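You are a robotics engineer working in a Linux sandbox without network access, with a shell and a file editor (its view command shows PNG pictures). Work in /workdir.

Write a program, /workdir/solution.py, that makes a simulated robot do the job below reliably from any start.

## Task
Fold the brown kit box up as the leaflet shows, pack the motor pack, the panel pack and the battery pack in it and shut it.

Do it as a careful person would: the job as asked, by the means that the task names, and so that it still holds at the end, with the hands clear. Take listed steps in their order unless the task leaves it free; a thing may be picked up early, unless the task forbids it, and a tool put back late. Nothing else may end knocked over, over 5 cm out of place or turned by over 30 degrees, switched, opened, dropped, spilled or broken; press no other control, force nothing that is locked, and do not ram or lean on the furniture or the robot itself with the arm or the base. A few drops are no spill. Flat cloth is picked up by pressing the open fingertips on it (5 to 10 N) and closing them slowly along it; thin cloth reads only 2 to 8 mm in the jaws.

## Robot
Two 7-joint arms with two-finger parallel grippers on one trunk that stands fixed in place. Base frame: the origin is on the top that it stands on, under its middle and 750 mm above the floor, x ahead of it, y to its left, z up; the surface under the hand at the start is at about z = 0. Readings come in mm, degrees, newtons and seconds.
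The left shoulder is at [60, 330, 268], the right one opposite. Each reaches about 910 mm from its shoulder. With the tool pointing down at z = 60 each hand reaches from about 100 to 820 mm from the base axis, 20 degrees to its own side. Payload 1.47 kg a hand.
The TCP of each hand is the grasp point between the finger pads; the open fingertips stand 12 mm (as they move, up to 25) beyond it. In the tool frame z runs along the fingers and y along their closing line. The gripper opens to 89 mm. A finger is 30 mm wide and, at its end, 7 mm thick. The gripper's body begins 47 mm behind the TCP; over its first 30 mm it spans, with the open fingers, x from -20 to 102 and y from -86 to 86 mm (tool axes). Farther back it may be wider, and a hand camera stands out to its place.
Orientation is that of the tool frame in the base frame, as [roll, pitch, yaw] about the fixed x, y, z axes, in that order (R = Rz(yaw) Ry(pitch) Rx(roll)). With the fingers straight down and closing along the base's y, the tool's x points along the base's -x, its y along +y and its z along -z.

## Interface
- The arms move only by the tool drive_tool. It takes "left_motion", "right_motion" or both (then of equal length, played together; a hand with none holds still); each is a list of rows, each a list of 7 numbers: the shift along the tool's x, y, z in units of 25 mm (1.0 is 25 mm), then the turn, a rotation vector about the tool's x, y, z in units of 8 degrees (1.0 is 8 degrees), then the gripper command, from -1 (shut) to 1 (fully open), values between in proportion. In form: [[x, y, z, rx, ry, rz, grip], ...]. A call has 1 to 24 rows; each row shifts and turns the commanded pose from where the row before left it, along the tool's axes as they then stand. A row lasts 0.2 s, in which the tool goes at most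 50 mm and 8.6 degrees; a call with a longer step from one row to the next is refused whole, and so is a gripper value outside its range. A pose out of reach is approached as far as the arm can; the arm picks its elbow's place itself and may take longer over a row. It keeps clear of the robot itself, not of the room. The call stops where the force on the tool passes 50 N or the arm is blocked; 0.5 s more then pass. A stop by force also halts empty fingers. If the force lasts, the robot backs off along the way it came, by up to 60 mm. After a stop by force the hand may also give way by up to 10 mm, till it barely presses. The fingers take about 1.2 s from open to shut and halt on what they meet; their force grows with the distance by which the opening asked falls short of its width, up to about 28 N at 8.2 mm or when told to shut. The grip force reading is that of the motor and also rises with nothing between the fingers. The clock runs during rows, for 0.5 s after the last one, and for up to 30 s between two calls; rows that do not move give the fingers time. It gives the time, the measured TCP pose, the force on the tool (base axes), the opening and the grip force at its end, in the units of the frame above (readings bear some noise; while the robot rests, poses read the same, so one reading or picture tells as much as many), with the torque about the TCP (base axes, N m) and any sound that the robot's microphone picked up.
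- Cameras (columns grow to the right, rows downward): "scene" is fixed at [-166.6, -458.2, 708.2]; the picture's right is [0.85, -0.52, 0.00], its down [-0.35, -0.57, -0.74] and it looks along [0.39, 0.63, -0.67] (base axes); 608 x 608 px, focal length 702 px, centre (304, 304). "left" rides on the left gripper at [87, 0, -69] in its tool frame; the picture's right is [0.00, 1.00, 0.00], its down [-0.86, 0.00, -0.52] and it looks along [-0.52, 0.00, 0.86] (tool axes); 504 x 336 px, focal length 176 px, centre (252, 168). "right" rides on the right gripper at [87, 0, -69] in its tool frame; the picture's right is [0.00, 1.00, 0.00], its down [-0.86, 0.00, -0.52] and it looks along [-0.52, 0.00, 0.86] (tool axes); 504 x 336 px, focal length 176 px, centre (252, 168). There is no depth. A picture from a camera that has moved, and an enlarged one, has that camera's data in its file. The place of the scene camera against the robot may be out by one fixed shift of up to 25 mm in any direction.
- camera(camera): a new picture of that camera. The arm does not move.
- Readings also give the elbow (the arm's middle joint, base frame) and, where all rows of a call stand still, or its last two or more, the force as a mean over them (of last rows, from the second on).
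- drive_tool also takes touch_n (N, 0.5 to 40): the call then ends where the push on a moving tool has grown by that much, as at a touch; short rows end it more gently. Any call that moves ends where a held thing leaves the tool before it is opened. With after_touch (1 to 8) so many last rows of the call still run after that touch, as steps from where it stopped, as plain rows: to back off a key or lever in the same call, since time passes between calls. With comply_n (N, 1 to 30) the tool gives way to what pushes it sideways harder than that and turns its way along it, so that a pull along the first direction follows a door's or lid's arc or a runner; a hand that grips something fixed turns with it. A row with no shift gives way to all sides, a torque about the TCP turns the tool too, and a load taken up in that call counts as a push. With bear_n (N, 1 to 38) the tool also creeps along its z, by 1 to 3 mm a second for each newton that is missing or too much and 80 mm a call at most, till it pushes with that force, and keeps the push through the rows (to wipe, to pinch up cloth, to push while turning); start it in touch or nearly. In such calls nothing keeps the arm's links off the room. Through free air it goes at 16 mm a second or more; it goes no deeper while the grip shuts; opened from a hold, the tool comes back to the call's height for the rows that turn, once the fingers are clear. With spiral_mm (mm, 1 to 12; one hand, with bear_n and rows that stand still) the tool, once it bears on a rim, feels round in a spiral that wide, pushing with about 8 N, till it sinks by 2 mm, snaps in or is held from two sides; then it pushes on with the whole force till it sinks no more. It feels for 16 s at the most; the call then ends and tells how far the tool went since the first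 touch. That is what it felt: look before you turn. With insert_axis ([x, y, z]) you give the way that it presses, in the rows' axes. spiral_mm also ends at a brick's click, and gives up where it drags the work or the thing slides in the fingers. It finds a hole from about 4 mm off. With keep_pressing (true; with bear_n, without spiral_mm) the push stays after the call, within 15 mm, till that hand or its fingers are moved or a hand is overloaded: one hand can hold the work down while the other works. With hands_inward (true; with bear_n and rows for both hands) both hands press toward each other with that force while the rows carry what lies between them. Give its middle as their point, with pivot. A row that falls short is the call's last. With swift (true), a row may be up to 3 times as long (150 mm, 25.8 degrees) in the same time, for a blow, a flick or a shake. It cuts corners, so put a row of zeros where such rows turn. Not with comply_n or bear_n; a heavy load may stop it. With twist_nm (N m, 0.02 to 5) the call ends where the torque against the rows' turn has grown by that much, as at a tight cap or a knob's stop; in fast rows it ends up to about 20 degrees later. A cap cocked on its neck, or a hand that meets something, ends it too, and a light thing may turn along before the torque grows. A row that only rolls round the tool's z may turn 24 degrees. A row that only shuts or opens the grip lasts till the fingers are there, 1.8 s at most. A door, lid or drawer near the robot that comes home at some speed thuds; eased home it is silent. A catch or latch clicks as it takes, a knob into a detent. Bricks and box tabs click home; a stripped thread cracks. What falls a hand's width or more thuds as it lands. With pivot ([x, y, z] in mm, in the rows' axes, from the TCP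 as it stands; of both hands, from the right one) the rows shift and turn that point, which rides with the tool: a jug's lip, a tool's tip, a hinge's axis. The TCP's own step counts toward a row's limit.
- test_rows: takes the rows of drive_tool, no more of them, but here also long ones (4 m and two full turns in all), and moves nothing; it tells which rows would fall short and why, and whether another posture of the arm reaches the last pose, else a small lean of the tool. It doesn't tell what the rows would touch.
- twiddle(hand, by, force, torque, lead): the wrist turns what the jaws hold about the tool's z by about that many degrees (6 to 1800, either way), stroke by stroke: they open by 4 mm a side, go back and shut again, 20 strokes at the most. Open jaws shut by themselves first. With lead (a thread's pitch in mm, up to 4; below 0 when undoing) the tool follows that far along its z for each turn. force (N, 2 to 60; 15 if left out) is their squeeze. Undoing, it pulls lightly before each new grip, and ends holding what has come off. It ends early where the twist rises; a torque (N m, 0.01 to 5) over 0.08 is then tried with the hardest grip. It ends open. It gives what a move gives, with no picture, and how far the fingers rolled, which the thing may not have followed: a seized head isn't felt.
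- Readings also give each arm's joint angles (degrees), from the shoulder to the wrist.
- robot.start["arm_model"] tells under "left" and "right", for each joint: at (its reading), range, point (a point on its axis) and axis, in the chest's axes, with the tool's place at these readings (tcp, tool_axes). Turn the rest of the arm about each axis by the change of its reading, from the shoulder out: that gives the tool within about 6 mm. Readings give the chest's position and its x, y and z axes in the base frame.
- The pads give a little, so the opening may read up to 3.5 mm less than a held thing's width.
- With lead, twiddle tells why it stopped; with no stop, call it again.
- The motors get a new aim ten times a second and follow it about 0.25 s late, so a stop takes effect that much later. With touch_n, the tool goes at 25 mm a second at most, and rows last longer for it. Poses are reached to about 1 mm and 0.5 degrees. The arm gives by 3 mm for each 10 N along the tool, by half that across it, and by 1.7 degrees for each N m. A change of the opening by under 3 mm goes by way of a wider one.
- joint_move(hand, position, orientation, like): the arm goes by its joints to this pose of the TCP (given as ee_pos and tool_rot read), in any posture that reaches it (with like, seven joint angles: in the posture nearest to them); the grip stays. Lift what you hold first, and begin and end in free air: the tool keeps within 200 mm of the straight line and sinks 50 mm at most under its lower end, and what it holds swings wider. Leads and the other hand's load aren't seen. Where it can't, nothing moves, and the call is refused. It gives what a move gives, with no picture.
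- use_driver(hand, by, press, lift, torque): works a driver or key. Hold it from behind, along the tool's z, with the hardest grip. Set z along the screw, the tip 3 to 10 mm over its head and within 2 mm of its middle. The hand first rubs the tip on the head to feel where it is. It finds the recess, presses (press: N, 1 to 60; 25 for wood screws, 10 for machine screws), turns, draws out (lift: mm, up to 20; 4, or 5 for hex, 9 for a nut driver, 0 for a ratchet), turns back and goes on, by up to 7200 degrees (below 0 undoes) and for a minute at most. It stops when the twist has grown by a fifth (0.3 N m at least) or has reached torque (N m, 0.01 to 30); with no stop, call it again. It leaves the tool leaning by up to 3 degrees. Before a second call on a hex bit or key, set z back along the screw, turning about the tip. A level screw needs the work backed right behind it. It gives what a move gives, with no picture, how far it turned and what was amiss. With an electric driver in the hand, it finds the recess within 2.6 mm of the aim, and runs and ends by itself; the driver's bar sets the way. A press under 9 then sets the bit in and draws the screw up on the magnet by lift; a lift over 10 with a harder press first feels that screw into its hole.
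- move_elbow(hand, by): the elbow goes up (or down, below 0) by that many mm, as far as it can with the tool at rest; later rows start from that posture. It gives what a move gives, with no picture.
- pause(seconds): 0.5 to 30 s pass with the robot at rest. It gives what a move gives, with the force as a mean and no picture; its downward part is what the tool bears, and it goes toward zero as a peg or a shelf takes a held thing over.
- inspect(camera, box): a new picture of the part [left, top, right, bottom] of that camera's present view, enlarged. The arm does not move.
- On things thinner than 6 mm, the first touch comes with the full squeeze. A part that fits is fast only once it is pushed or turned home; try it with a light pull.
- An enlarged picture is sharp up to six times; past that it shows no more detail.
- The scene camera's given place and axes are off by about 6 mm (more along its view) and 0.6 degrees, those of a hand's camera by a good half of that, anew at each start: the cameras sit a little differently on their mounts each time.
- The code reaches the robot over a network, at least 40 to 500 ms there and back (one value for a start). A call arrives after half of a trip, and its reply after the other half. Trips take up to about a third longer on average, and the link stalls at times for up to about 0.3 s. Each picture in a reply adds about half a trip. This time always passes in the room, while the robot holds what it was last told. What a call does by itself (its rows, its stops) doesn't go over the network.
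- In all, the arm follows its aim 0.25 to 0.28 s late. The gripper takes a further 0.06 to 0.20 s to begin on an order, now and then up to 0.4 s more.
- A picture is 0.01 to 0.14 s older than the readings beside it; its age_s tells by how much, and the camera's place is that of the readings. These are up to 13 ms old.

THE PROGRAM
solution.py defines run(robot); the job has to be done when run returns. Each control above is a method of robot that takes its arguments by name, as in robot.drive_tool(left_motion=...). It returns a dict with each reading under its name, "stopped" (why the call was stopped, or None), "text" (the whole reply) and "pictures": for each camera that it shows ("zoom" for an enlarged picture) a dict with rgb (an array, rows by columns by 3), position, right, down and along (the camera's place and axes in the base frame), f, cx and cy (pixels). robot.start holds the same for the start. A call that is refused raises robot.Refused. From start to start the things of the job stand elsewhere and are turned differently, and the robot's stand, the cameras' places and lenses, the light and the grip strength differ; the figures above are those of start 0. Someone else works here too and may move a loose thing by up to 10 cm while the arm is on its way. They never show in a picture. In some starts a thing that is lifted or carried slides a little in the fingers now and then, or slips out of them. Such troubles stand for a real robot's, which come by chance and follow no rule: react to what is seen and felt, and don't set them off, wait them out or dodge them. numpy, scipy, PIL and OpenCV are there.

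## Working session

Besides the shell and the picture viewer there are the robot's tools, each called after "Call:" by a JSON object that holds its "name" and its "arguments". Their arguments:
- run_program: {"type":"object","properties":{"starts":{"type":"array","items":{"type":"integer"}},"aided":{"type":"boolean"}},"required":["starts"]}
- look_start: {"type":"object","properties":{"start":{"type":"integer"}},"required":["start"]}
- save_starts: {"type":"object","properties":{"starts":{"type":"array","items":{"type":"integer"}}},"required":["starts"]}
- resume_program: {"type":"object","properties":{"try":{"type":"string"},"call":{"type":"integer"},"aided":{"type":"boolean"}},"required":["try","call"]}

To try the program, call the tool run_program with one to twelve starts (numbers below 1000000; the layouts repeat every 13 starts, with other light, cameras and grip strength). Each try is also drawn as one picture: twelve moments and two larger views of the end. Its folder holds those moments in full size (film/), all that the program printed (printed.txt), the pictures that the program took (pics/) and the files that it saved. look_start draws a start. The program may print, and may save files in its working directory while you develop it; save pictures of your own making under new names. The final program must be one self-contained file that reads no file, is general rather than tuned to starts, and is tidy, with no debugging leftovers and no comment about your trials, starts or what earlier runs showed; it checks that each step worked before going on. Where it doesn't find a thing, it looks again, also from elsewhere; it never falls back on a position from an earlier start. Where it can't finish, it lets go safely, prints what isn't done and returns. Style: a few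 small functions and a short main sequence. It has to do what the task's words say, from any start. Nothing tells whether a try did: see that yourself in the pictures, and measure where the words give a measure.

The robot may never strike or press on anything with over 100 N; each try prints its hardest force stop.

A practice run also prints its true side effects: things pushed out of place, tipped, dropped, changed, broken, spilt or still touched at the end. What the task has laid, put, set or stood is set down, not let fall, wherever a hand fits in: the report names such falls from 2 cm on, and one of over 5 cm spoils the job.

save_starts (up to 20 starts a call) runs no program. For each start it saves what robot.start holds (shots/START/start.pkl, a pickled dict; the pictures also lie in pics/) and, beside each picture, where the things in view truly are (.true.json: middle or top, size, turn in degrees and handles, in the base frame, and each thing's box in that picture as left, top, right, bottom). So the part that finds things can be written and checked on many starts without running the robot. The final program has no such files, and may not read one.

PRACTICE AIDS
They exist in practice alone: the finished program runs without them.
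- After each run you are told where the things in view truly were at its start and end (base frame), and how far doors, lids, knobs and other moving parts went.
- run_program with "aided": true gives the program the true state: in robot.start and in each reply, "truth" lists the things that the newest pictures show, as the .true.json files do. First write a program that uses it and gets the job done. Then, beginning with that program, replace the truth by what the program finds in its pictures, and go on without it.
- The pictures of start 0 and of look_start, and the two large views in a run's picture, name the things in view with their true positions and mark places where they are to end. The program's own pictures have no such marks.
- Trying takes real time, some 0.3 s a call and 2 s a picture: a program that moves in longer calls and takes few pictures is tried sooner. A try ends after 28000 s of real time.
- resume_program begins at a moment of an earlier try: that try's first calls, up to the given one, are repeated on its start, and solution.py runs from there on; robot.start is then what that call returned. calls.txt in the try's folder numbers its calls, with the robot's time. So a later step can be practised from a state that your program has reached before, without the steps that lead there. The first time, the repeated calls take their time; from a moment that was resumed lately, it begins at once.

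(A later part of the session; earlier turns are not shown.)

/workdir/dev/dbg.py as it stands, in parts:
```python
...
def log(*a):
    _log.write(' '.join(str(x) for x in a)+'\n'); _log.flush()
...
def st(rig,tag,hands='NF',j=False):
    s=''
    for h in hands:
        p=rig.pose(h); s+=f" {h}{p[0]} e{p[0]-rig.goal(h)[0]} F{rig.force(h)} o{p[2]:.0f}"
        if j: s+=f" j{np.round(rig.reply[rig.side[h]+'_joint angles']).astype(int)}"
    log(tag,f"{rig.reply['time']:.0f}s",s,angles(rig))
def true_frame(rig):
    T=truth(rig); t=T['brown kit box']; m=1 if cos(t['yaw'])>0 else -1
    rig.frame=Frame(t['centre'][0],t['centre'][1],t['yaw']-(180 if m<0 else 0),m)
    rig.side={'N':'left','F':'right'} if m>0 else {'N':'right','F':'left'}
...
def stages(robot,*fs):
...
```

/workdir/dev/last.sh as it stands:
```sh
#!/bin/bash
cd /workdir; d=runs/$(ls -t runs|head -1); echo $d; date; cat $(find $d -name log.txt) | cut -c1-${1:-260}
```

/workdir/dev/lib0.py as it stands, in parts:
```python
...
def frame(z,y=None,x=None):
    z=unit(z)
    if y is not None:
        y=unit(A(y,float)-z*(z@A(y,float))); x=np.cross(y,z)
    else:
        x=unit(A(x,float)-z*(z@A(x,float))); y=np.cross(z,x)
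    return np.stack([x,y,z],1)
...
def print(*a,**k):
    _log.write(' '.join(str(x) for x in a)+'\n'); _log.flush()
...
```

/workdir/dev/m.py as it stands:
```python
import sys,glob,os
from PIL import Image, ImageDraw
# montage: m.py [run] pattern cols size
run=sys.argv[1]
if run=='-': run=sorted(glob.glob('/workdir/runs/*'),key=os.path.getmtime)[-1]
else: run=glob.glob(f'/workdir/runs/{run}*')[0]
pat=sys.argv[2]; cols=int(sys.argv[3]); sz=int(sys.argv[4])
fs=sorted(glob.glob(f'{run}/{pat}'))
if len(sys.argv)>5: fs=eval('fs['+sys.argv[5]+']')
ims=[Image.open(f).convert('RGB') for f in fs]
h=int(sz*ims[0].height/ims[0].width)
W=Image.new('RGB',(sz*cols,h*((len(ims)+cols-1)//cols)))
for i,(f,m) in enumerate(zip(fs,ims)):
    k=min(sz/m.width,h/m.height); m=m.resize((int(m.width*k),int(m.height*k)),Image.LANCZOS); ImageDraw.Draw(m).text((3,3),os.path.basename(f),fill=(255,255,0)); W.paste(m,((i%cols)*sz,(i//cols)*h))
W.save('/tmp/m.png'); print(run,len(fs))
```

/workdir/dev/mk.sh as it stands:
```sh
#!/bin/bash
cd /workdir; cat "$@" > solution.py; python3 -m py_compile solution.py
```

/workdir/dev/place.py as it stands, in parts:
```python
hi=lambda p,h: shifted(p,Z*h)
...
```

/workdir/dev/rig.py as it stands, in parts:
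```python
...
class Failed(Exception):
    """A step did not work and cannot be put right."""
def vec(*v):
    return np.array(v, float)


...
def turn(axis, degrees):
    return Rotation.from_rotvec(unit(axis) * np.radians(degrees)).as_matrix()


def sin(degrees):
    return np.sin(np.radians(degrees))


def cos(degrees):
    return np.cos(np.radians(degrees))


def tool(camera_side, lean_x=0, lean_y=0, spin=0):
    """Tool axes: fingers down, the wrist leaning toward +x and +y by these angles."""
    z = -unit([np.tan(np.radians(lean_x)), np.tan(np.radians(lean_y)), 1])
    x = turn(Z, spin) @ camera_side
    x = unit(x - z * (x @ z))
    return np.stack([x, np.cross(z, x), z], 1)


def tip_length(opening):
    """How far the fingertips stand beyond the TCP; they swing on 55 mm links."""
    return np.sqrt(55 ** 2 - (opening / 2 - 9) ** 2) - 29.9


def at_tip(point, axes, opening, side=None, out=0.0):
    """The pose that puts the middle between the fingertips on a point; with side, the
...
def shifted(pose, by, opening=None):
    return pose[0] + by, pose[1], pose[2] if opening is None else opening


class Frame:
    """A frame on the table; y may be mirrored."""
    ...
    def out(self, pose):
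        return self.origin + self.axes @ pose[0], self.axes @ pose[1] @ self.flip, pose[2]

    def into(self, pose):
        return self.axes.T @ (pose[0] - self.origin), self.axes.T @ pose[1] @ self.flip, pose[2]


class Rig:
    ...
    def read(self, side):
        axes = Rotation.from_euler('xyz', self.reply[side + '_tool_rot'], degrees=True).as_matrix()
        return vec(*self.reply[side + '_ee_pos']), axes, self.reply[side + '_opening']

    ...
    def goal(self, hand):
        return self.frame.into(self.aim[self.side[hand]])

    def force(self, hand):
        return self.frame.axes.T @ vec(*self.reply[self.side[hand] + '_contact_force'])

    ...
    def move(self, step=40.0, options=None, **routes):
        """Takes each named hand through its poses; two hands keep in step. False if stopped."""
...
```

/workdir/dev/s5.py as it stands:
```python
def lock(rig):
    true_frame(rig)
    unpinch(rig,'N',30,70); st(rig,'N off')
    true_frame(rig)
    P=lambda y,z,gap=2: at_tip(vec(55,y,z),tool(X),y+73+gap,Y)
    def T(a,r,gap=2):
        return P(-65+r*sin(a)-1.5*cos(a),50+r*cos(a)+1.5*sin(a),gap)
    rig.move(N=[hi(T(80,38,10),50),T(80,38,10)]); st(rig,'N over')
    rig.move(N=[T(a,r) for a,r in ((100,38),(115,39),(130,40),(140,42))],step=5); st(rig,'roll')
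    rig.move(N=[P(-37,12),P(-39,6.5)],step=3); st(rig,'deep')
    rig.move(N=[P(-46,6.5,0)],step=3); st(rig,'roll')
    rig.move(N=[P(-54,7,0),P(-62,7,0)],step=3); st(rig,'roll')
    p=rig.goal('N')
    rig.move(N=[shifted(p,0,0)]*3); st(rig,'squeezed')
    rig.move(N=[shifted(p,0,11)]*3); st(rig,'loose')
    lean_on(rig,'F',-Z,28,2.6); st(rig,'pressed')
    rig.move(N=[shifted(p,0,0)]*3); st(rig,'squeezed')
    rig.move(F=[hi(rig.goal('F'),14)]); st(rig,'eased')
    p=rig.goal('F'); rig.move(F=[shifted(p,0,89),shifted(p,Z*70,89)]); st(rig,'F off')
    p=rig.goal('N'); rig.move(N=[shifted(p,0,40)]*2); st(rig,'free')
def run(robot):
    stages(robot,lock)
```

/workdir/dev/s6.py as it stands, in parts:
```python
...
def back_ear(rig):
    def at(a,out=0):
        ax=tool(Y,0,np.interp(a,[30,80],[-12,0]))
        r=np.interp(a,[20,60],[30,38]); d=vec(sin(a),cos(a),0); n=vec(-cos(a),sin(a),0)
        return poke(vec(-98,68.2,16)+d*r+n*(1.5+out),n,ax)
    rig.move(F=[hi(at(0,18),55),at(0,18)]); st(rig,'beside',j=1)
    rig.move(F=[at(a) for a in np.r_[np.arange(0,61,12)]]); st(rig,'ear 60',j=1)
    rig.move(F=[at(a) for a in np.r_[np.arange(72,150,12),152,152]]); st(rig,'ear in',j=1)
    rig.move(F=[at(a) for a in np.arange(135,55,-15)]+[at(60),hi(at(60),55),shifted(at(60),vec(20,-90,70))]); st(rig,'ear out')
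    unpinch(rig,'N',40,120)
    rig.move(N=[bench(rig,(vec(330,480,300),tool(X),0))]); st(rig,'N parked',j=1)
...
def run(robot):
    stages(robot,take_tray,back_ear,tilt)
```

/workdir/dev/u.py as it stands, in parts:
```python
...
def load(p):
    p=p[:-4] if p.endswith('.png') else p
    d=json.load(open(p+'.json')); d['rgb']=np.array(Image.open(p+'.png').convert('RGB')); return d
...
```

```bash
cd /workdir && python3 dev/m.py - 'pics/*zoom.png' 1 700; ls runs/048_start3/film runs/048_start3/pics; python3 -c "
from PIL import Image
a=Image.open('/workdir/runs/048_start3/film.png'); print(a.size); a.crop((0,600,1280,1000)).save('/tmp/a.png')"
```

```text
/workdir/runs/048_start3 1
runs/048_start3/film:
00_178s.png
01_178s.png
02_180s.png
03_180s.png
04_180s.png
05_190s.png
06_190s.png
07_200s.png
08_200s.png
09_200s.png
10_200s.png
11_200s.png

runs/048_start3/pics:
144_scene.json
144_scene.png
146_left.json
146_left.png
148_left.json
148_left.png
150_left.json
150_left.png
161_zoom.json
161_zoom.png
(1280, 1000)
```

View /tmp/a.png

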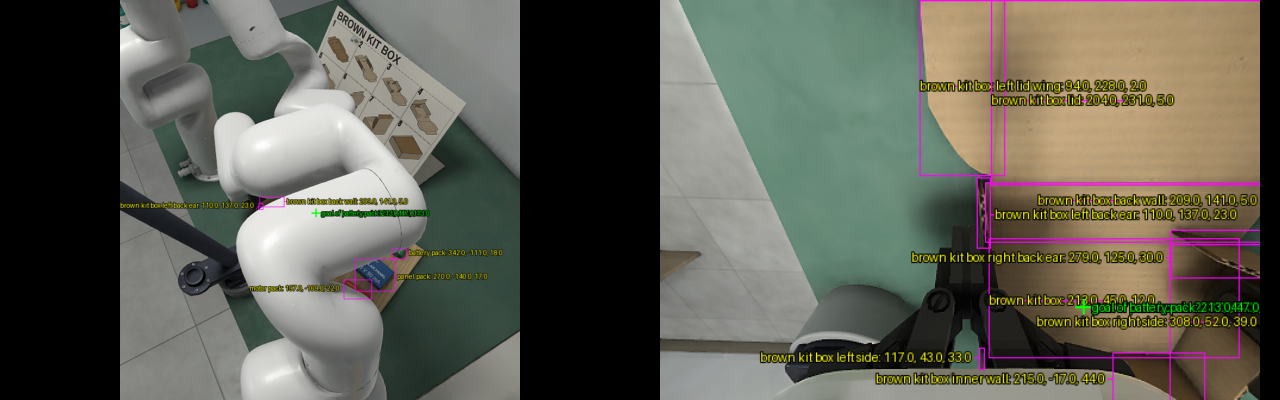

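```bash
cd /workdir && python3 - <<'EOF'
s=open('dev/s6.py').read()
s=s.replace("    rig.move(F=[hi(at(0,18),55),at(0,18)])","    rig.move(F=[shifted(rig.goal('F'),0,0),hi(at(0,18),55),at(0,18)])")
s=s.replace("stages(robot,take_tray","stages(robot,lock,take_tray")
open('dev/s6.py','w').write(s)
EOF
dev/mk.sh dev/rig.py dev/dbg.py dev/place.py dev/fold.py dev/s2.py dev/s5.py dev/s6.py
```

```text
(no output)
```

Call:
{"name": "resume_program", "arguments": {"try": "042_start3", "call": 87, "aided": true}}

```text
start 3: the program ran to its end; ended at 230 s after 49 calls; force stops 0; side effects: kit box front is still touched; kit box inner is still touched; picture: runs/049_start3/film.png
truly, at the start (base frame, mm): brown kit box middle [174.0, 145.0, 2.0], turned -12.0 degrees; motor pack middle [197.0, -169.0, 22.0], turned -63.0 degrees; brown kit box inside top [174.0, 147.0, 3.0], turned -12.0 degrees; panel pack middle [270.0, -140.0, 17.0], turned -72.0 degrees; battery pack middle [342.0, -111.0, 18.0], turned -60.0 degrees; box leaflet middle [473.0, 211.0, 133.0], turned -81.0 degrees; brown kit box right back ear middle [312.0, 213.0, 2.0], turned to 0.0 degrees (shut 90.0, open 0.0); brown kit box right side middle [292.0, 120.0, 2.0], turned to 0.0 degrees (shut 90.0, open 0.0); brown kit box right lid wing middle [321.0, 307.0, 2.0], turned to 0.0 degrees (shut 90.0, open 0.0); pack board middle [270.0, -140.0, 4.0], turned -68.0 degrees; brown kit box right front ear middle [272.0, 25.0, 2.0], turned to -0.0 degrees (shut 90.0, open 0.0); brown kit box back wall middle [194.0, 239.0, 2.0], turned to -0.0 degrees (shut 90.0, open 0.0); brown kit box lid middle [213.0, 327.0, 2.0], turned to 0.0 degrees (shut 90.0, open 0.0); brown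 kit box lid flap middle [231.0, 411.0, 2.0], turned to 0.0 degrees (shut 90.0, open 0.0); brown kit box front wall middle [154.0, 52.0, 2.0], turned to -0.0 degrees (shut 90.0, open 0.0); brown kit box wall top middle [148.0, 25.0, 2.0], turned to -0.0 degrees (shut 90.0, open 0.0)
truly, at the end (base frame, mm): brown kit box middle [190.0, 59.0, 4.0], turned 0.0 degrees; motor pack middle [197.0, -169.0, 22.0], turned -63.0 degrees; brown kit box inside top [190.0, 61.0, 5.0], turned 0.0 degrees; panel pack middle [270.0, -140.0, 17.0], turned -72.0 degrees; brown kit box inner wall middle [190.0, -6.0, 29.0], turned to 94.2 degrees (shut 90.0, open 0.0); brown kit box front wall middle [190.0, -12.0, 29.0], turned to 89.5 degrees (shut 90.0, open 0.0); brown kit box wall top middle [190.0, -9.0, 53.0], turned to 86.4 degrees (shut 90.0, open 0.0); brown kit box right front ear middle [258.0, -9.0, 28.0], turned to 89.6 degrees (shut 90.0, open 0.0); brown kit box right side middle [287.0, 60.0, 27.0], turned to 89.0 degrees (shut 90.0, open 0.0); brown kit box left side middle [93.0, 59.0, 29.0], turned to 89.7 degrees (shut 90.0, open 0.0); pack board middle [270.0, -140.0, 4.0], turned -68.0 degrees; brown kit box left back ear middle [120.0, 132.0, 28.0], turned to 80.5 degrees (shut 90.0, open 0.0); brown kit box right back ear middle [260.0, 135.0, 26.0], turned to 75.6 degrees (shut 90.0, open 0.0); brown kit box back wall middle [189.0, 155.0, 4.0], turned to 2.9 degrees (shut 90.0, open 0.0); brown kit box lid middle [189.0, 245.0, 15.0], turned to 7.0 degrees (shut 90.0, open 0.0); brown kit box right lid wing middle [299.0, 248.0, 15.0], turned to 0.3 degrees (shut 90.0, open 0.0)
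truly, parts that move: brown kit box right back ear turns from 90 (shut) to 0 (open) degrees: 0 at the start, 0 to 78.7 on the way, 75.6 at the end; brown kit box right side turns from 90 (shut) to 0 (open) degrees: 0 at the start, 0 to 89.8 on the way, 89 at the end; brown kit box right lid wing turns from 90 (shut) to 0 (open) degrees: 0 at the start, 0 to 0.3 on the way, 0.3 at the end; brown kit box right front ear turns from 90 (shut) to 0 (open) degrees: -0 at the start, -0 to 90.8 on the way, 89.6 at the end; brown kit box back wall turns from 90 (shut) to 0 (open) degrees: -0 at the start, -0.4 to 20.9 on the way, 2.9 at the end; brown kit box lid turns from 90 (shut) to 0 (open) degrees: 0 at the start, 0 to 26.7 on the way, 7 at the end; brown kit box lid flap turns from 90 (shut) to 0 (open) degrees: 0 at the start, 0 to 0 on the way, 0 at the end; brown kit box front wall turns from 90 (shut) to 0 (open) degrees: -0 at the start, -0 to 90.6 on the way, 89.5 at the end
```

```bash
cd /workdir && dev/last.sh 330 | sed 's/ e\[[^]]*\]//g'
```

```text
runs/049_start3
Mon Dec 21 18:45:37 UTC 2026
N off 154s  N[ 95.9  35.5 108.4] F[ 0.4 -0.7 -0.1] o30 F[-68.5 -67.9  67.5] F[-0.5 -3.7 11.6] o65 fw=90 iw=46 nfe=90 ns=90 fbe=76 ffe=91 fs=90 wt=43 box[1 3 2] 0 t0
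N over 158s  N[ 54.5 -57.3  80.1] F[-0.6  0.6 -0.5] o55 F[-69.7 -70.8  67.6] F[-0.2 -3.4 11.1] o65 fw=90 iw=46 nfe=90 ns=90 fbe=76 ffe=91 fs=90 wt=43 box[0 0 2] 0 t0
   ! 3 stopped in row 7 (right hand): the held thing left the tool; the commanded pose is now the measured one
roll 162s  N[ 55.2 -55.3  43.6] F[-0.1  0.5  3.1] o38 F[-70.3 -69.5  66. ] F[ 0.3  0.9 -0.1] o63 fw=90 iw=58 nfe=90 ns=90 fbe=76 ffe=90 fs=89 wt=81 box[0 0 2] 0 t0
deep 164s  N[ 55.6 -56.5  31. ] F[0.6 0.7 0.9] o36 F[-70.3 -69.4  66. ] F[-0.9 -0.   0. ] o63 fw=88 iw=55 nfe=90 ns=90 fbe=76 ffe=90 fs=89 wt=93 box[ 0 -1  2] 0 t0
roll 165s  N[ 55.1 -59.7  30.8] F[ 2.3 -0.1 -0.2] o29 F[-70.7 -69.4  66.2] F[-3.   0.5  1.3] o63 fw=89 iw=66 nfe=90 ns=90 fbe=76 ffe=90 fs=89 wt=91 box[ 0 -1  3] 0 t1
roll 166s  N[ 54.9 -66.5  30.6] F[1.5 1.4 0.1] o17 F[-70.7 -69.7  67.2] F[-3.9 -2.2  3.6] o63 fw=89 iw=96 nfe=90 ns=90 fbe=76 ffe=90 fs=88 wt=75 box[ 0 -2  3] 0 t1
squeezed 167s  N[ 55.  -68.4  30.8] F[ 1.9 -1.7 -0.7] o10 F[-70.6 -68.9  66.9] F[-1.8  1.7  2.3] o63 fw=90 iw=109 nfe=90 ns=90 fbe=76 ffe=90 fs=88 wt=71 box[0 0 3] 0 t1
loose 169s  N[ 54.9 -67.8  31.3] F[ 0.6 -0.5  0.5] o11 F[-70.3 -69.6  66. ] F[-0.7  0.3  0.5] o63 fw=90 iw=104 nfe=90 ns=90 fbe=76 ffe=90 fs=88 wt=75 box[0 0 2] 1 t0
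   ! 10 heard: click, click
lean 4 21.2 173s  F[-66.8 -66.6  58.3] F[ 2.7 -8.3 27.4] o72 fw=91 iw=92 nfe=91 ns=89 fbe=76 ffe=91 fs=89 wt=87 box[0 0 2] 0 t0
pressed 173s  N[ 54.9 -67.7  31.2] F[-1.2  0.8 -0.7] o11 F[-66.8 -66.6  58.3] F[ 2.7 -8.3 27.4] o72 fw=91 iw=92 nfe=91 ns=89 fbe=76 ffe=91 fs=89 wt=87 box[0 0 2] 0 t0
squeezed 175s  N[ 54.7 -66.6  31.8] F[ 0.6  0.4 -3.6] o9 F[-67.  -66.   58.4] F[ 3.1 -5.7 25. ] o72 fw=90 iw=92 nfe=90 ns=90 fbe=76 ffe=90 fs=89 wt=89 box[0 1 2] 1 t0
   ! 15 stopped in row 1 (right hand): the held thing left the tool; the commanded pose is now the measured one
eased 177s  N[ 55.2 -67.7  31.9] F[ 1.9 -0.   0.1] o9 F[-69.6 -66.9  62.4] F[ 0.3 -1.1  7.5] o67 fw=90 iw=92 nfe=90 ns=90 fbe=76 ffe=90 fs=89 wt=89 box[1 1 2] 0 t0
F off 180s  N[ 55.1 -67.9  32.4] F[ 0.3 -0.5  0.2] o9 F[-69.6 -68.2 127.9] F[0.4 0.1 0.1] o89 fw=90 iw=92 nfe=90 ns=90 fbe=76 ffe=90 fs=89 wt=89 box[1 0 2] 0 t0
free 182s  N[ 55.3 -67.9  31.4] F[ 0.2 -0.1 -0.3] o40 F[-69.6 -68.  127.5] F[ 0.   0.7 -0.9] o89 fw=89 iw=92 nfe=90 ns=90 fbe=76 ffe=90 fs=89 wt=87 box[1 0 2] 0 t0
==== lock done, calls 18
start 182s  N[ 54.3 -67.9  31.4] F[ 0.2 -0.1 -0.3] o40 fw=89 iw=92 nfe=90 ns=90 fbe=76 ffe=90 fs=89 wt=87 box[0 0 2] 0 t0
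waited 184s  N[ 54.3 -67.9  31.4] F[ 0.2 -0.   0. ] o40 fw=89 iw=92 nbe=-12 nfe=90 ns=90 fbe=76 fs=89 wt=87 box[0 0 2] 0 t0
waited 186s  N[ 54.3 -67.9  31.4] F[-0.8 -0.3  0. ] o40 fw=89 iw=92 nbe=-12 nfe=90 ns=90 fbe=76 fs=89 wt=87 box[0 0 2] 0 t0
waited 187s  N[ 54.3 -67.9  31.4] F[-0.6  0.5  0.6] o40 fw=89 iw=92 nbe=-12 nfe=90 ns=90 fbe=76 fs=89 wt=87 box[0 0 2] 0 t0
N up 189s  N[ 54.4 -67.2 122.4] F[ 1.8  0.4 -0.1] o40 fw=89 iw=92 nbe=-12 nfe=90 ns=90 fbe=76 fs=89 wt=87 box[0 0 2] 0 t0
pinched 194s  N[97.1 34.6 38.6] F[-0.6 -0.7  1.6] o3 j[ 68 -18 -45 168 -28  27 144] fw=89 iw=92 nfe=90 ns=90 fbe=76 fs=90 wt=87 box[1 0 2] 0 t0
carried 196s  N[95.9 34.3 39.5] F[-0.7  0.2  0.2] o3 j[ 84  -4 -39 158  -7  26 141] fw=89 iw=92 nbe=-12 nfe=90 ns=90 fbe=76 fs=90 wt=87 box[-1  1  2] 0 t0
==== take_tray done, calls 28
beside 199s  N[95.9 34.4 39.4] F[-0.1  0.4 -0.5] o3 j[ 84  -4 -39 158  -7  26 141] F[-125.6   91.7   41. ] F[ 0.4 -0.3  0.1] o0 j[ 82  16   6 136  -5  16   3] fw=89 iw=92 nbe=-12 nfe=90 ns=90 fbe=76 fs=90 wt=87 box[-1  1  2] 0 t0
ear 60 201s  N[95.9 34.4 39.4] F[ 0.3 -0.4  0.5] o3 j[ 84  -4 -39 158  -7  26 141] F[-71.6 101.9  41. ] F[-1.1  0.5 -0.1] o0 j[ 76  20   7 127  -4  28  -4] fw=89 iw=92 nbe=63 nfe=90 ns=90 fbe=76 fs=90 wt=87 box[-1  1  2] 0 t0
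ear in 203s  N[95.7 34.3 39.4] F[-0.4 -0.9  0.2] o3 j[ 84  -5 -39 158  -7  25 141] F[-72.7  51.2  39.8] F[ 0.4  1.9 -1. ] o0 j[ 77  15   5 134  -3  32  -6] fw=89 iw=92 nbe=158 nfe=90 ns=90 fbe=76 fs=90 wt=87 box[-1  0  2] 0 t0
ear out 206s  N[95.9 34.4 39.4] F[ 0.2  0.9 -0.4] o3 F[-53.4  11.4 111.8] F[ 0.6 -0.4  0.3] o0 fw=89 iw=92 nbe=81 nfe=90 ns=90 fbe=76 fs=90 wt=87 box[-1  1  2] 0 t0
N parked 211s  N[137.2 414.9 299.8] F[ 0.   0.2 -0.8] o0 j[ 68 -82 -45 129 -51 117  31] F[-53.3  11.8 111.8] F[ 0.2 -0.1  0.4] o0 j[ 72  -3   7 143   2  36 -13] fw=89 iw=92 nbe=81 nfe=90 ns=90 fbe=76 fs=90 wt=87 box[-1  1  2] 0 t0
==== back_ear done, calls 34
astride 214s  F[  0.2 -68.9  35.6] F[-0.4  0.5  0.4] o40 fw=89 iw=92 nbe=81 nfe=90 ns=90 fbe=76 fs=90 wt=87 box[0 0 2] 0 t0
14 216s  F[ -0.6 -67.8  36.4] F[ 1.1 -0.6 -0.5] o14 fw=89 iw=92 nbe=81 nfe=90 ns=90 fbe=76 fs=90 wt=87 box[0 0 2] 0 t0
7 217s  F[  1.2 -67.4  36.3] F[1.  0.1 0.5] o10 fw=90 iw=93 nbe=81 nfe=90 ns=90 fbe=76 fs=90 wt=87 box[1 1 2] 0 t0
pinched 218s  F[ -0.7 -67.7  36.7] F[ 0.2 -0.1  0.1] o10 j[ 61   1   8 154   0  25  68] fw=90 iw=93 nbe=81 nfe=90 ns=90 fbe=76 fs=90 wt=87 box[-1  1  2] 0 t0
tilt 219s  F[ -0.5 -53.4  73.8] F[-0.7  0.1  1.5] o10 j[ 63   6   9 136  -7  53  77] bw=9 fw=90 iw=93 nbe=81 nfe=90 ns=90 lid=5 fbe=76 fs=90 wt=87 box[-1  4 23] 0 t14
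carried 220s  F[ -1.2 -53.5  75.2] F[0.  0.5 0.2] o10 j[ 61  -3   8 147  -6  51  74] bw=8 fw=90 iw=93 nbe=81 nfe=90 ns=90 lid=6 fbe=76 fs=90 wt=87 box[-1  4 25] 0 t14
tilt 32 222s  F[  1.1 -27.4 106.9] F[-0.9  0.2  5.1] o11 j[ 63   9  10 127 -11  74  79] bw=16 fw=90 iw=93 nbe=81 nfe=90 ns=90 lid=12 fbe=76 fs=89 wt=87 box[ 1 16 45] 0 t28
tilt 48 223s  F[  2.2   5.  131.3] F[ 0.3 -3.4 10.1] o14 j[ 69  25   8 104 -12  97  82] bw=18 fw=91 iw=93 nbe=81 nfe=90 ns=90 lid=20 fbe=77 fs=89 wt=87 box[ 2 36 63] 0 t38
tilt 64 225s  F[  1.3  43.  147.4] F[ 1.1 -3.5 13. ] o18 j[ 74  46   7  75 -14 121  82] bw=21 fw=91 iw=93 nbe=82 nfe=90 ns=90 lid=27 fbe=79 fs=89 wt=87 box[ 1 64 76] 0 t47
down 227s  F[  0.6 -53.6  73.8] F[-0.6 -0.3  1.3] o9 j[ 62  -2   7 146  -8  52  75] bw=10 fw=90 iw=94 nbe=80 nfe=90 ns=90 lid=8 fbe=76 fs=89 wt=87 box[ 1  3 25] 0 t15
carried 229s  F[  0.9 -51.7  72.5] F[ 0.  -0.8  0.7] o9 j[ 63   6   9 136  -8  54  78] bw=11 fw=90 iw=94 nbe=80 nfe=90 ns=90 lid=8 fbe=76 fs=89 wt=87 box[ 1  5 24] 0 t15
down 230s  F[  0.3 -68.7  36.6] F[ 0.4  0.1 -1. ] o9 j[ 60   1   8 154  -1  26  68] bw=3 fw=90 iw=94 nbe=80 nfe=90 ns=90 lid=7 fbe=76 fs=89 wt=86 box[-1 -1  4] 0 t1
==== tilt done, calls 47
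```

```bash
cd /workdir
python3 - <<'EOF'
import pickle
S=pickle.load(open('/workdir/shots/0/start.pkl','rb'))
print(S['arm_model']['left']['range'],S['arm_model']['right']['range'])
EOF
cat > dev/base.py <<'EOF'
def up(pose, height):
    return shifted(pose, Z * height)


def jaws(pose, opening):
    return pose[0], pose[1], opening


def about(pose, point, axis, degrees):
    swing = turn(axis, degrees)
    return point + swing @ (pose[0] - point), swing @ pose[1], pose[2]


def poke(point, normal, axes):
    """The pose in which the shut fingers touch a panel at a point; normal points at them."""
    half = axes[:, :2] @ (vec(15, 7) * np.clip(5 * normal @ axes[:, :2], -1, 1))
    return at_tip(point + half, axes, 0)


def bench(rig, point, axes, opening=0):
    """A pose given in the (mirrored) base frame, in the box's frame."""
    return rig.frame.into(Frame(mirror=rig.frame.mirror).out(at_tip(vec(*point), axes, opening)))


def spot(rig, x, y, yaw):
    return Frame(x, y * rig.frame.mirror, yaw * rig.frame.mirror, rig.frame.mirror)


def approach(rig, hand, pose, clear=60, then=()):
    """Sets the jaws, goes over the pose and comes straight down on it."""
    here = jaws(rig.goal(hand), pose[2])
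    rig.move(**{hand: [here, up(pose, max(clear, here[0][2] - pose[0][2])), pose, *then]})


def lean_on(rig, hand, way, force, stiffness):
    """Pushes that way till the push is that hard."""
    for _ in range(6):
        missing = force + rig.force(hand) @ way
        if missing < 1.5:
            break
        pose = shifted(rig.goal(hand), way * max(1, missing / stiffness))
        rig.move(**{hand: [pose]})
        rig.aim[rig.side[hand]] = rig.frame.out(pose)
    st(rig, 'lean', hand)


def hold(rig, hand, x, y, axes, opening=0, force=26):
    """Presses the card on the table with the fingertips."""
    pose = at_tip(vec(x, y, 3), axes, opening)
    approach(rig, hand, up(pose, 8), 50, [up(pose, 2), up(pose, -5)])
    lean_on(rig, hand, -Z, force, 2.6)


def let_go(rig, hand, height=90):
    rig.move(**{hand: [up(rig.goal(hand), 25)]})
    rig.move(**{hand: [up(rig.goal(hand), height - 25)]})


def pinch(rig, hand, point, axes, opening=50, clear=70):
    pose = at_tip(vec(*point), axes, 0)
    approach(rig, hand, jaws(pose, opening), clear, [pose, pose, pose])
    st(rig, 'pinched', hand, 1)


def unpinch(rig, hand, opening=40, height=80):
    pose = jaws(rig.goal(hand), opening)
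    rig.move(**{hand: [pose, pose, up(pose, height)]})


def carry(rig, hand, to, tilt=0):
    """Slides the box by what the hand pinches; with tilt, its front is lifted on the way."""
    here, new = rig.goal(hand), spot(rig, *to)
    raised = about(here, vec(0, 71.7, 0), X, -tilt)
    rig.move(step=15, **{hand: [raised, rig.frame.into(new.out(raised)), rig.frame.into(new.out(here))]})
    rig.frame = new
    st(rig, 'carried', hand, 1)


class Panel:
    """A panel that lies flat; the pad of the outer finger lifts it by its free edge."""

    def __init__(self, rig, hand, hinge, out, length, camera, lean=(0, 0)):
        self.rig, self.hand, self.hinge, self.out, self.length = rig, hand, hinge, out, length
        self.axes = lambda outward: tool(camera, *(outward * out[:2] + lean))

    def go(self, *poses, **more):
        self.rig.move(**{self.hand: list(poses)}, **more)

    def point(self, angle, r):
        return self.hinge + self.out * (r * cos(angle) + 1.5 * sin(angle)) + Z * (r * sin(angle) - 1.5 * cos(angle))

    def edge(self, angle, inward=0, down=0, opening=45):
        return at_tip(self.point(angle, self.length) - self.out * inward - Z * down, self.axes(5), opening, self.out)

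    def face(self, angle, opening=24):
        return at_tip(self.point(angle, self.length - 11), self.axes(15), opening, self.out)

    def crack(self, force=14, first=30):
        rig, hand, edge = self.rig, self.hand, self.edge
        start = up(edge(0, -7), 15 * abs(self.axes(5)[2, 0]))
        approach(rig, hand, up(start, 8), 50, [up(start, 3), up(start, -2)])
        st(rig, 'table', hand, 1)
        high = rig.pose(hand)[0][2] - edge(0)[0][2]
        self.go(edge(0, -7, -high), edge(0, 6, -high), step=4)
        lean_on(rig, hand, -self.out, force, 2.2)
        more = (edge(0)[0] - rig.goal(hand)[0]) @ self.out
        off = (edge(0)[0] - rig.pose(hand)[0]) @ self.out - 1.5
        log('  high %.1f off %.1f more %.1f' % (high, off, more))
        self.hinge = self.hinge - self.out * off
        self.go(*[edge(a, more, -high) for a in np.linspace(0, first, 6)[1:]])
        st(rig, 'first', hand)
        self.go(edge(first, -2), edge(15, -4, -high), edge(10, -5, -high), edge(10, -5, min(7, self.length * sin(10)) - high))
        self.high = high
        st(rig, 'released', hand)

    def fold(self, top=162):
        self.go(*[self.edge(a, 1.5, np.interp(a, [12, 30, 50, 80], [7 - self.high, 7, 7, 11]), 45 if a < 55 else 34) for a in np.arange(12, 81, 6)],
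                *[self.face(a) for a in [*range(90, top, 8), top, top]])
        st(self.rig, 'folded', self.hand, 1)
        self.go(*[self.face(a) for a in range(top - 12, 70, -12)], self.face(70, 40), up(self.face(70, 40), 70))
        st(self.rig, 'left', self.hand)


def fold_ear(rig, side, end, axes, start=None, z=14):
    """Sweeps an ear round till it lies along its side wall; axes gives the tool's axes at an angle."""
    def at(angle, off=0):
        along, normal = vec(-side * sin(angle), end * cos(angle), 0), vec(side * cos(angle), end * sin(angle), 0)
        return poke(vec(side * 98, end * 68.2, z) + along * np.interp(angle, [20, 60], [30, 38]) + normal * (1.5 + off),
                    normal, axes(angle))
    start = start or [at(0, 18)]
    approach(rig, 'F', start[0], 55)
    rig.move(step=10, F=[*start, at(0)])
    st(rig, 'beside', 'F', 1)
    rig.move(F=[at(a) for a in [*range(10, 61, 10), *range(72, 150, 12), 152, 152]])
    st(rig, 'ear in', 'F', 1)
    rig.move(F=[*[at(a) for a in range(135, 55, -15)], up(at(60), 55)])
    st(rig, 'ear out', 'F')
EOF
cat > dev/tray.py <<'EOF'
def drag_blank(rig):
    rig.move(N=[bench(rig, (330, 330, 276), tool(-Y))], F=[bench(rig, (250, -50, 226), tool(Y))])
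    for _ in range(5):
        true_frame(rig)
        way = rig.frame.axes.T @ (spot(rig, 108, 146, 0).origin - rig.frame.origin)
        log('place', way, rig.reply['time'])
        if np.linalg.norm(way) < 10:
            return
        hold(rig, 'F', 20, -20, tool(Y), force=16)
        rig.move(step=15, F=[shifted(rig.goal('F'), way * 1.15)])
        let_go(rig, 'F', 60)
    raise Failed('the blank does not slide')


def far_side(rig):
    yaw = rig.frame.yaw * rig.frame.mirror
    point, axes, _ = bench(rig, (44, 112, 120), tool(-X, -6, -10, min(yaw, 0)))
    rig.move(F=[bench(rig, (280, 0, 126), tool(Y), 45)])
    rig.move(N=[bench(rig, (220, 150, 226), tool(-X, spin=45)), (point, axes, 0)])
    hold(rig, 'N', *(point + axes[:, 2] * tip_length(0))[:2], axes)
    side = Panel(rig, 'F', vec(96.3, -10, 1.5), X, 48.7, Y)
    side.crack()
    side.fold()
    for end in (-1, 1):
        fold_ear(rig, 1, end, lambda a: tool(Y, 8), [at_tip(vec(143, end * 110, 14), tool(Y, 8), 0)])
    pinch(rig, 'F', (96.3, 0, 14), tool(Y), 60)
    let_go(rig, 'N', 120)
    carry(rig, 'F', (188, 148, 7))
    unpinch(rig, 'F')


def near_side(rig):
    true_frame(rig)
    axes = tool(X, 10, spin=20)
    rig.move(F=[at_tip(vec(60, -290, 150), tool(Y), 45)])
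    rig.swing('N', at_tip(vec(55, 5, 150), axes, 0), [88, -50, -47, 155, -28, 73, 92])
    hold(rig, 'N', 55, 5, axes)
    rig.move(F=[at_tip(vec(-30, -150, 130), tool(Y), 45), at_tip(vec(-90, -40, 120), tool(Y), 45)])
    side = Panel(rig, 'F', vec(-96.3, -5, 1.5), -X, 48.7, Y)
    side.crack()
    side.fold()
    true_frame(rig)
    fold_ear(rig, -1, -1, lambda a: tool(Y, np.interp(a, [60, 110], [-12, 6]), np.interp(a, [25, 45, 65, 80], [20, 10, 2, 0])),
             [at_tip(vec(*p), tool(Y, -12, 20), 0) for p in ((-130, -75, 45), (-122, -78, 14), (-114, -100, 14))])


def front_wall(rig):
    rig.move(F=[at_tip(vec(0, -150, 150), tool(Y, spin=45), 45), at_tip(vec(55, -160, 120), tool(-X), 45)])
    let_go(rig, 'N', 26)
    hold(rig, 'N', 66, 42, tool(X, 8))
    true_frame(rig)
    off = 0

    def edge(angle, r, wall=0):
        slope = lambda a: vec(0, -cos(a), sin(a))
        return vec(55, off - 71.5, 1.5) + 47.8 * slope(wall) + 7 * slope((angle + wall) / 2) + r * slope(angle)

    def pad(angle, r, down=0, opening=45):
        return at_tip(edge(angle, r) - Z * down, tool(-X, 0, -5), opening, -Y)

    def grip(wall, opening=0):
        return jaws(at_tip(edge(90, 24, wall), tool(-X), 0), opening)
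    start = pad(0, 55.7, 1.5)
    rig.move(F=[up(start, 8), up(start, 3), start])
    rig.move(step=4, F=[pad(0, 42.7, 1.5)])
    lean_on(rig, 'F', Y, 13, 2.2)
    more = rig.goal('F')[0][1] - rig.pose('F')[0][1] + 1.5
    off = rig.pose('F')[0][1] - pad(0, 48.7)[0][1] - 1.5
    log('off', off, 'more', more)
    rig.move(F=[pad(a, 48.7 - more * np.interp(a, [20, 65], [1, .55]), 1.5) for a in (5, 12, 22, 33, 44, 55, 66)])
    st(rig, 'curled', 'F')
    rig.move(F=[pad(50, 56), pad(30, 56), pad(0, 56, -2)])
    st(rig, 'released', 'F')
    rig.move(F=[pad(a, 47.5, np.interp(a, [50, 80], [9, 16]), np.interp(a, [50, 80], [45, 20])) for a in np.arange(14, 91, 7.6)])
    rig.move(F=[grip(0)] * 3)
    st(rig, 'pinched', 'F')
    rig.move(F=[grip(a) for a in range(8, 89, 8)])
    st(rig, 'up', 'F')
    rig.move(F=[grip(75), grip(60), grip(60, 40), shifted(grip(60, 40), vec(0, -15, 70))])
    st(rig, 'back', 'F')


def roll_wall(rig):
    true_frame(rig)
    let_go(rig, 'N', 85)
    pinch(rig, 'N', (96.3, 35, 14), tool(Y))
    true_frame(rig)

    def go(tag, *steps, step=10):
        rig.move(step=step, F=[at_tip(vec(-36, y - 15, z), tool(Y, lean), opening, X) for y, z, opening, lean in steps])
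        st(rig, tag, 'F')
    go('before', (-165, 130, 0, 0), (-165, 55, 0, 0), step=40)
    go('up', (-110, 58, 0, 0), (-80, 64, 0, 0), (-62, 65, 20, 0), step=12)
    go('astride', *[(-60, 64, 89, 0)] * 3, (-59, 62, 89, -16))
    go('side in', (-58, 61, 80, -17), (-58, 60, 72, -18), (-58, 59, 65, -18))
    go('press', (-55, 56, 64, -16), (-52, 52, 63, -13), (-51, 48, 63, -11), step=2)
    unpinch(rig, 'N', 30, 70)


def lock_tabs(rig):
    true_frame(rig)

    def astride(y, z, gap=2):
        return at_tip(vec(55, y, z), tool(X), y + 73 + gap, Y)

    def on_wall(angle, r, gap=2):
        return astride(-65 + r * sin(angle) - 1.5 * cos(angle), 50 + r * cos(angle) + 1.5 * sin(angle), gap)
    approach(rig, 'N', on_wall(80, 38, 10), 50)
    rig.move(step=5, N=[on_wall(a, r) for a, r in ((100, 38), (115, 39), (130, 40), (140, 42))])
    st(rig, 'roll')
    rig.move(step=3, N=[astride(-37, 12), astride(-39, 6.5), astride(-46, 6.5, 0), astride(-54, 7, 0), astride(-62, 7, 0)])
    st(rig, 'deep')
    pose = rig.goal('N')
    rig.move(N=[jaws(pose, 0)] * 3 + [jaws(pose, 11)] * 3)
    st(rig, 'loose')
    lean_on(rig, 'F', -Z, 28, 2.6)
    rig.move(N=[jaws(pose, 0)] * 3)
    st(rig, 'squeezed')
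    rig.move(F=[up(rig.goal('F'), 14)])
    unpinch(rig, 'F', 89, 70)
    unpinch(rig, 'N', 40, 90)
    st(rig, 'free')


def back_ear(rig):
    true_frame(rig)
    pinch(rig, 'N', (96.3, 35, 14), tool(Y))
    carry(rig, 'N', (185, 58, 0))
    fold_ear(rig, -1, 1, lambda a: tool(Y, 0, np.interp(a, [30, 80], [-12, 0])), z=16)
    rig.move(F=[at_tip(vec(-50, 0, 120), tool(Y), 0)])
    carry(rig, 'N', (189, -5, 0), 5)
    unpinch(rig, 'N', 40, 120)
EOF
cat > dev/lid.py <<'EOF'
BACK = vec(0, 71.7, 1.5)
def fold_flap(rig):
    true_frame(rig)
    rig.move(N=[at_tip(vec(100, 200, 150), tool(Y, spin=-45), 45), at_tip(vec(70, 300, 120), tool(X, 10), 45)]); st(rig, 'N over', 'N', 1)
    hold(rig, 'F', 40, 132, tool(X, 0, -8))
    flap = Panel(rig, 'N', vec(52, 252.6, 1.5), Y, 39.9, X, (10, 0))
    flap.crack()
    flap.fold()
def run(robot):
    stages(robot, drag_blank, far_side, near_side, front_wall, roll_wall, lock_tabs, back_ear, fold_flap)
EOF
dev/mk.sh dev/rig.py dev/dbg.py dev/base.py dev/tray.py dev/lid.py
```

```text
[[-175.0, 175.0], [-116.0, 118.0], [-175.0, 175.0], [-3.0, 181.0], [-175.0, 175.0], [-95.0, 178.0], [-175.0, 175.0]] [[-175.0, 175.0], [-116.0, 118.0], [-175.0, 175.0], [-3.0, 181.0], [-175.0, 175.0], [-95.0, 178.0], [-175.0, 175.0]]
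```

Call:
{"name": "run_program", "arguments": {"starts": [3], "aided": true}}

```text
start 3: the program ran to its end; ended at 233 s after 112 calls; force stops 0; side effects: kit box lid is still touched; picture: runs/050_start3/film.png
truly, at the start (base frame, mm): brown kit box middle [174.0, 145.0, 2.0], turned -12.0 degrees; motor pack middle [197.0, -169.0, 22.0], turned -63.0 degrees; brown kit box inside top [174.0, 147.0, 3.0], turned -12.0 degrees; panel pack middle [270.0, -140.0, 17.0], turned -72.0 degrees; battery pack middle [342.0, -111.0, 18.0], turned -60.0 degrees; box leaflet middle [473.0, 211.0, 133.0], turned -81.0 degrees; brown kit box right back ear middle [312.0, 213.0, 2.0], turned to 0.0 degrees (shut 90.0, open 0.0); brown kit box right side middle [292.0, 120.0, 2.0], turned to 0.0 degrees (shut 90.0, open 0.0); brown kit box right lid wing middle [321.0, 307.0, 2.0], turned to 0.0 degrees (shut 90.0, open 0.0); pack board middle [270.0, -140.0, 4.0], turned -68.0 degrees; brown kit box right front ear middle [272.0, 25.0, 2.0], turned to -0.0 degrees (shut 90.0, open 0.0); brown kit box back wall middle [194.0, 239.0, 2.0], turned to -0.0 degrees (shut 90.0, open 0.0); brown kit box lid middle [213.0, 327.0, 2.0], turned to 0.0 degrees (shut 90.0, open 0.0); brown kit box lid flap middle [231.0, 411.0, 2.0], turned to 0.0 degrees (shut 90.0, open 0.0); brown kit box front wall middle [154.0, 52.0, 2.0], turned to -0.0 degrees (shut 90.0, open 0.0); brown kit box wall top middle [148.0, 25.0, 2.0], turned to -0.0 degrees (shut 90.0, open 0.0)
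truly, at the end (base frame, mm): brown kit box middle [192.0, -8.0, 7.0], turned 0.0 degrees; brown kit box inside top [192.0, -6.0, 8.0], turned 0.0 degrees; panel pack middle [270.0, -140.0, 17.0], turned -72.0 degrees; battery pack middle [342.0, -111.0, 18.0], turned -60.0 degrees; brown kit box back wall middle [192.0, 88.0, 2.0], turned to 1.3 degrees (shut 90.0, open 0.0); brown kit box right back ear middle [262.0, 69.0, 27.0], turned to 75.0 degrees (shut 90.0, open 0.0); brown kit box lid middle [192.0, 179.0, 1.0], turned to 1.8 degrees (shut 90.0, open 0.0); brown kit box right lid wing middle [302.0, 181.0, 2.0], turned to 0.5 degrees (shut 90.0, open 0.0); brown kit box lid flap middle [192.0, 246.0, 21.0], turned to 85.2 degrees (shut 90.0, open 0.0); brown kit box right side middle [288.0, -6.0, 31.0], turned to 89.8 degrees (shut 90.0, open 0.0); brown kit box left lid wing middle [82.0, 182.0, 2.0], turned to 0.2 degrees (shut 90.0, open 0.0); brown kit box left back ear middle [72.0, 88.0, 6.0], turned to 1.2 degrees (shut 90.0, open 0.0); brown kit box inner wall middle [192.0, -71.0, 35.0], turned to 92.3 degrees (shut 90.0, open 0.0); brown kit box right front ear middle [259.0, -75.0, 34.0], turned to 89.6 degrees (shut 90.0, open 0.0); brown kit box front wall middle [192.0, -78.0, 35.0], turned to 89.4 degrees (shut 90.0, open 0.0); brown kit box left side middle [71.0, -7.0, 10.0], turned to 8.1 degrees (shut 90.0, open 0.0)
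truly, parts that move: brown kit box right back ear turns from 90 (shut) to 0 (open) degrees: 0 at the start, -24.8 to 147.7 on the way, 75 at the end; brown kit box right side turns from 90 (shut) to 0 (open) degrees: 0 at the start, 0 to 146.4 on the way, 89.8 at the end; brown kit box right lid wing turns from 90 (shut) to 0 (open) degrees: 0 at the start, 0 to 0.5 on the way, 0.5 at the end; brown kit box right front ear turns from 90 (shut) to 0 (open) degrees: -0 at the start, -24.9 to 147.7 on the way, 89.6 at the end; brown kit box back wall turns from 90 (shut) to 0 (open) degrees: -0 at the start, -0.1 to 1.3 on the way, 1.3 at the end; brown kit box lid turns from 90 (shut) to 0 (open) degrees: 0 at the start, -0.2 to 1.8 on the way, 1.8 at the end; brown kit box lid flap turns from 90 (shut) to 0 (open) degrees: 0 at the start, -0.1 to 165.1 on the way, 85.2 at the end; brown kit box front wall turns from 90 (shut) to 0 (open) degrees: -0 at the start, -0.2 to 91.4 on the way, 89.4 at the end
```

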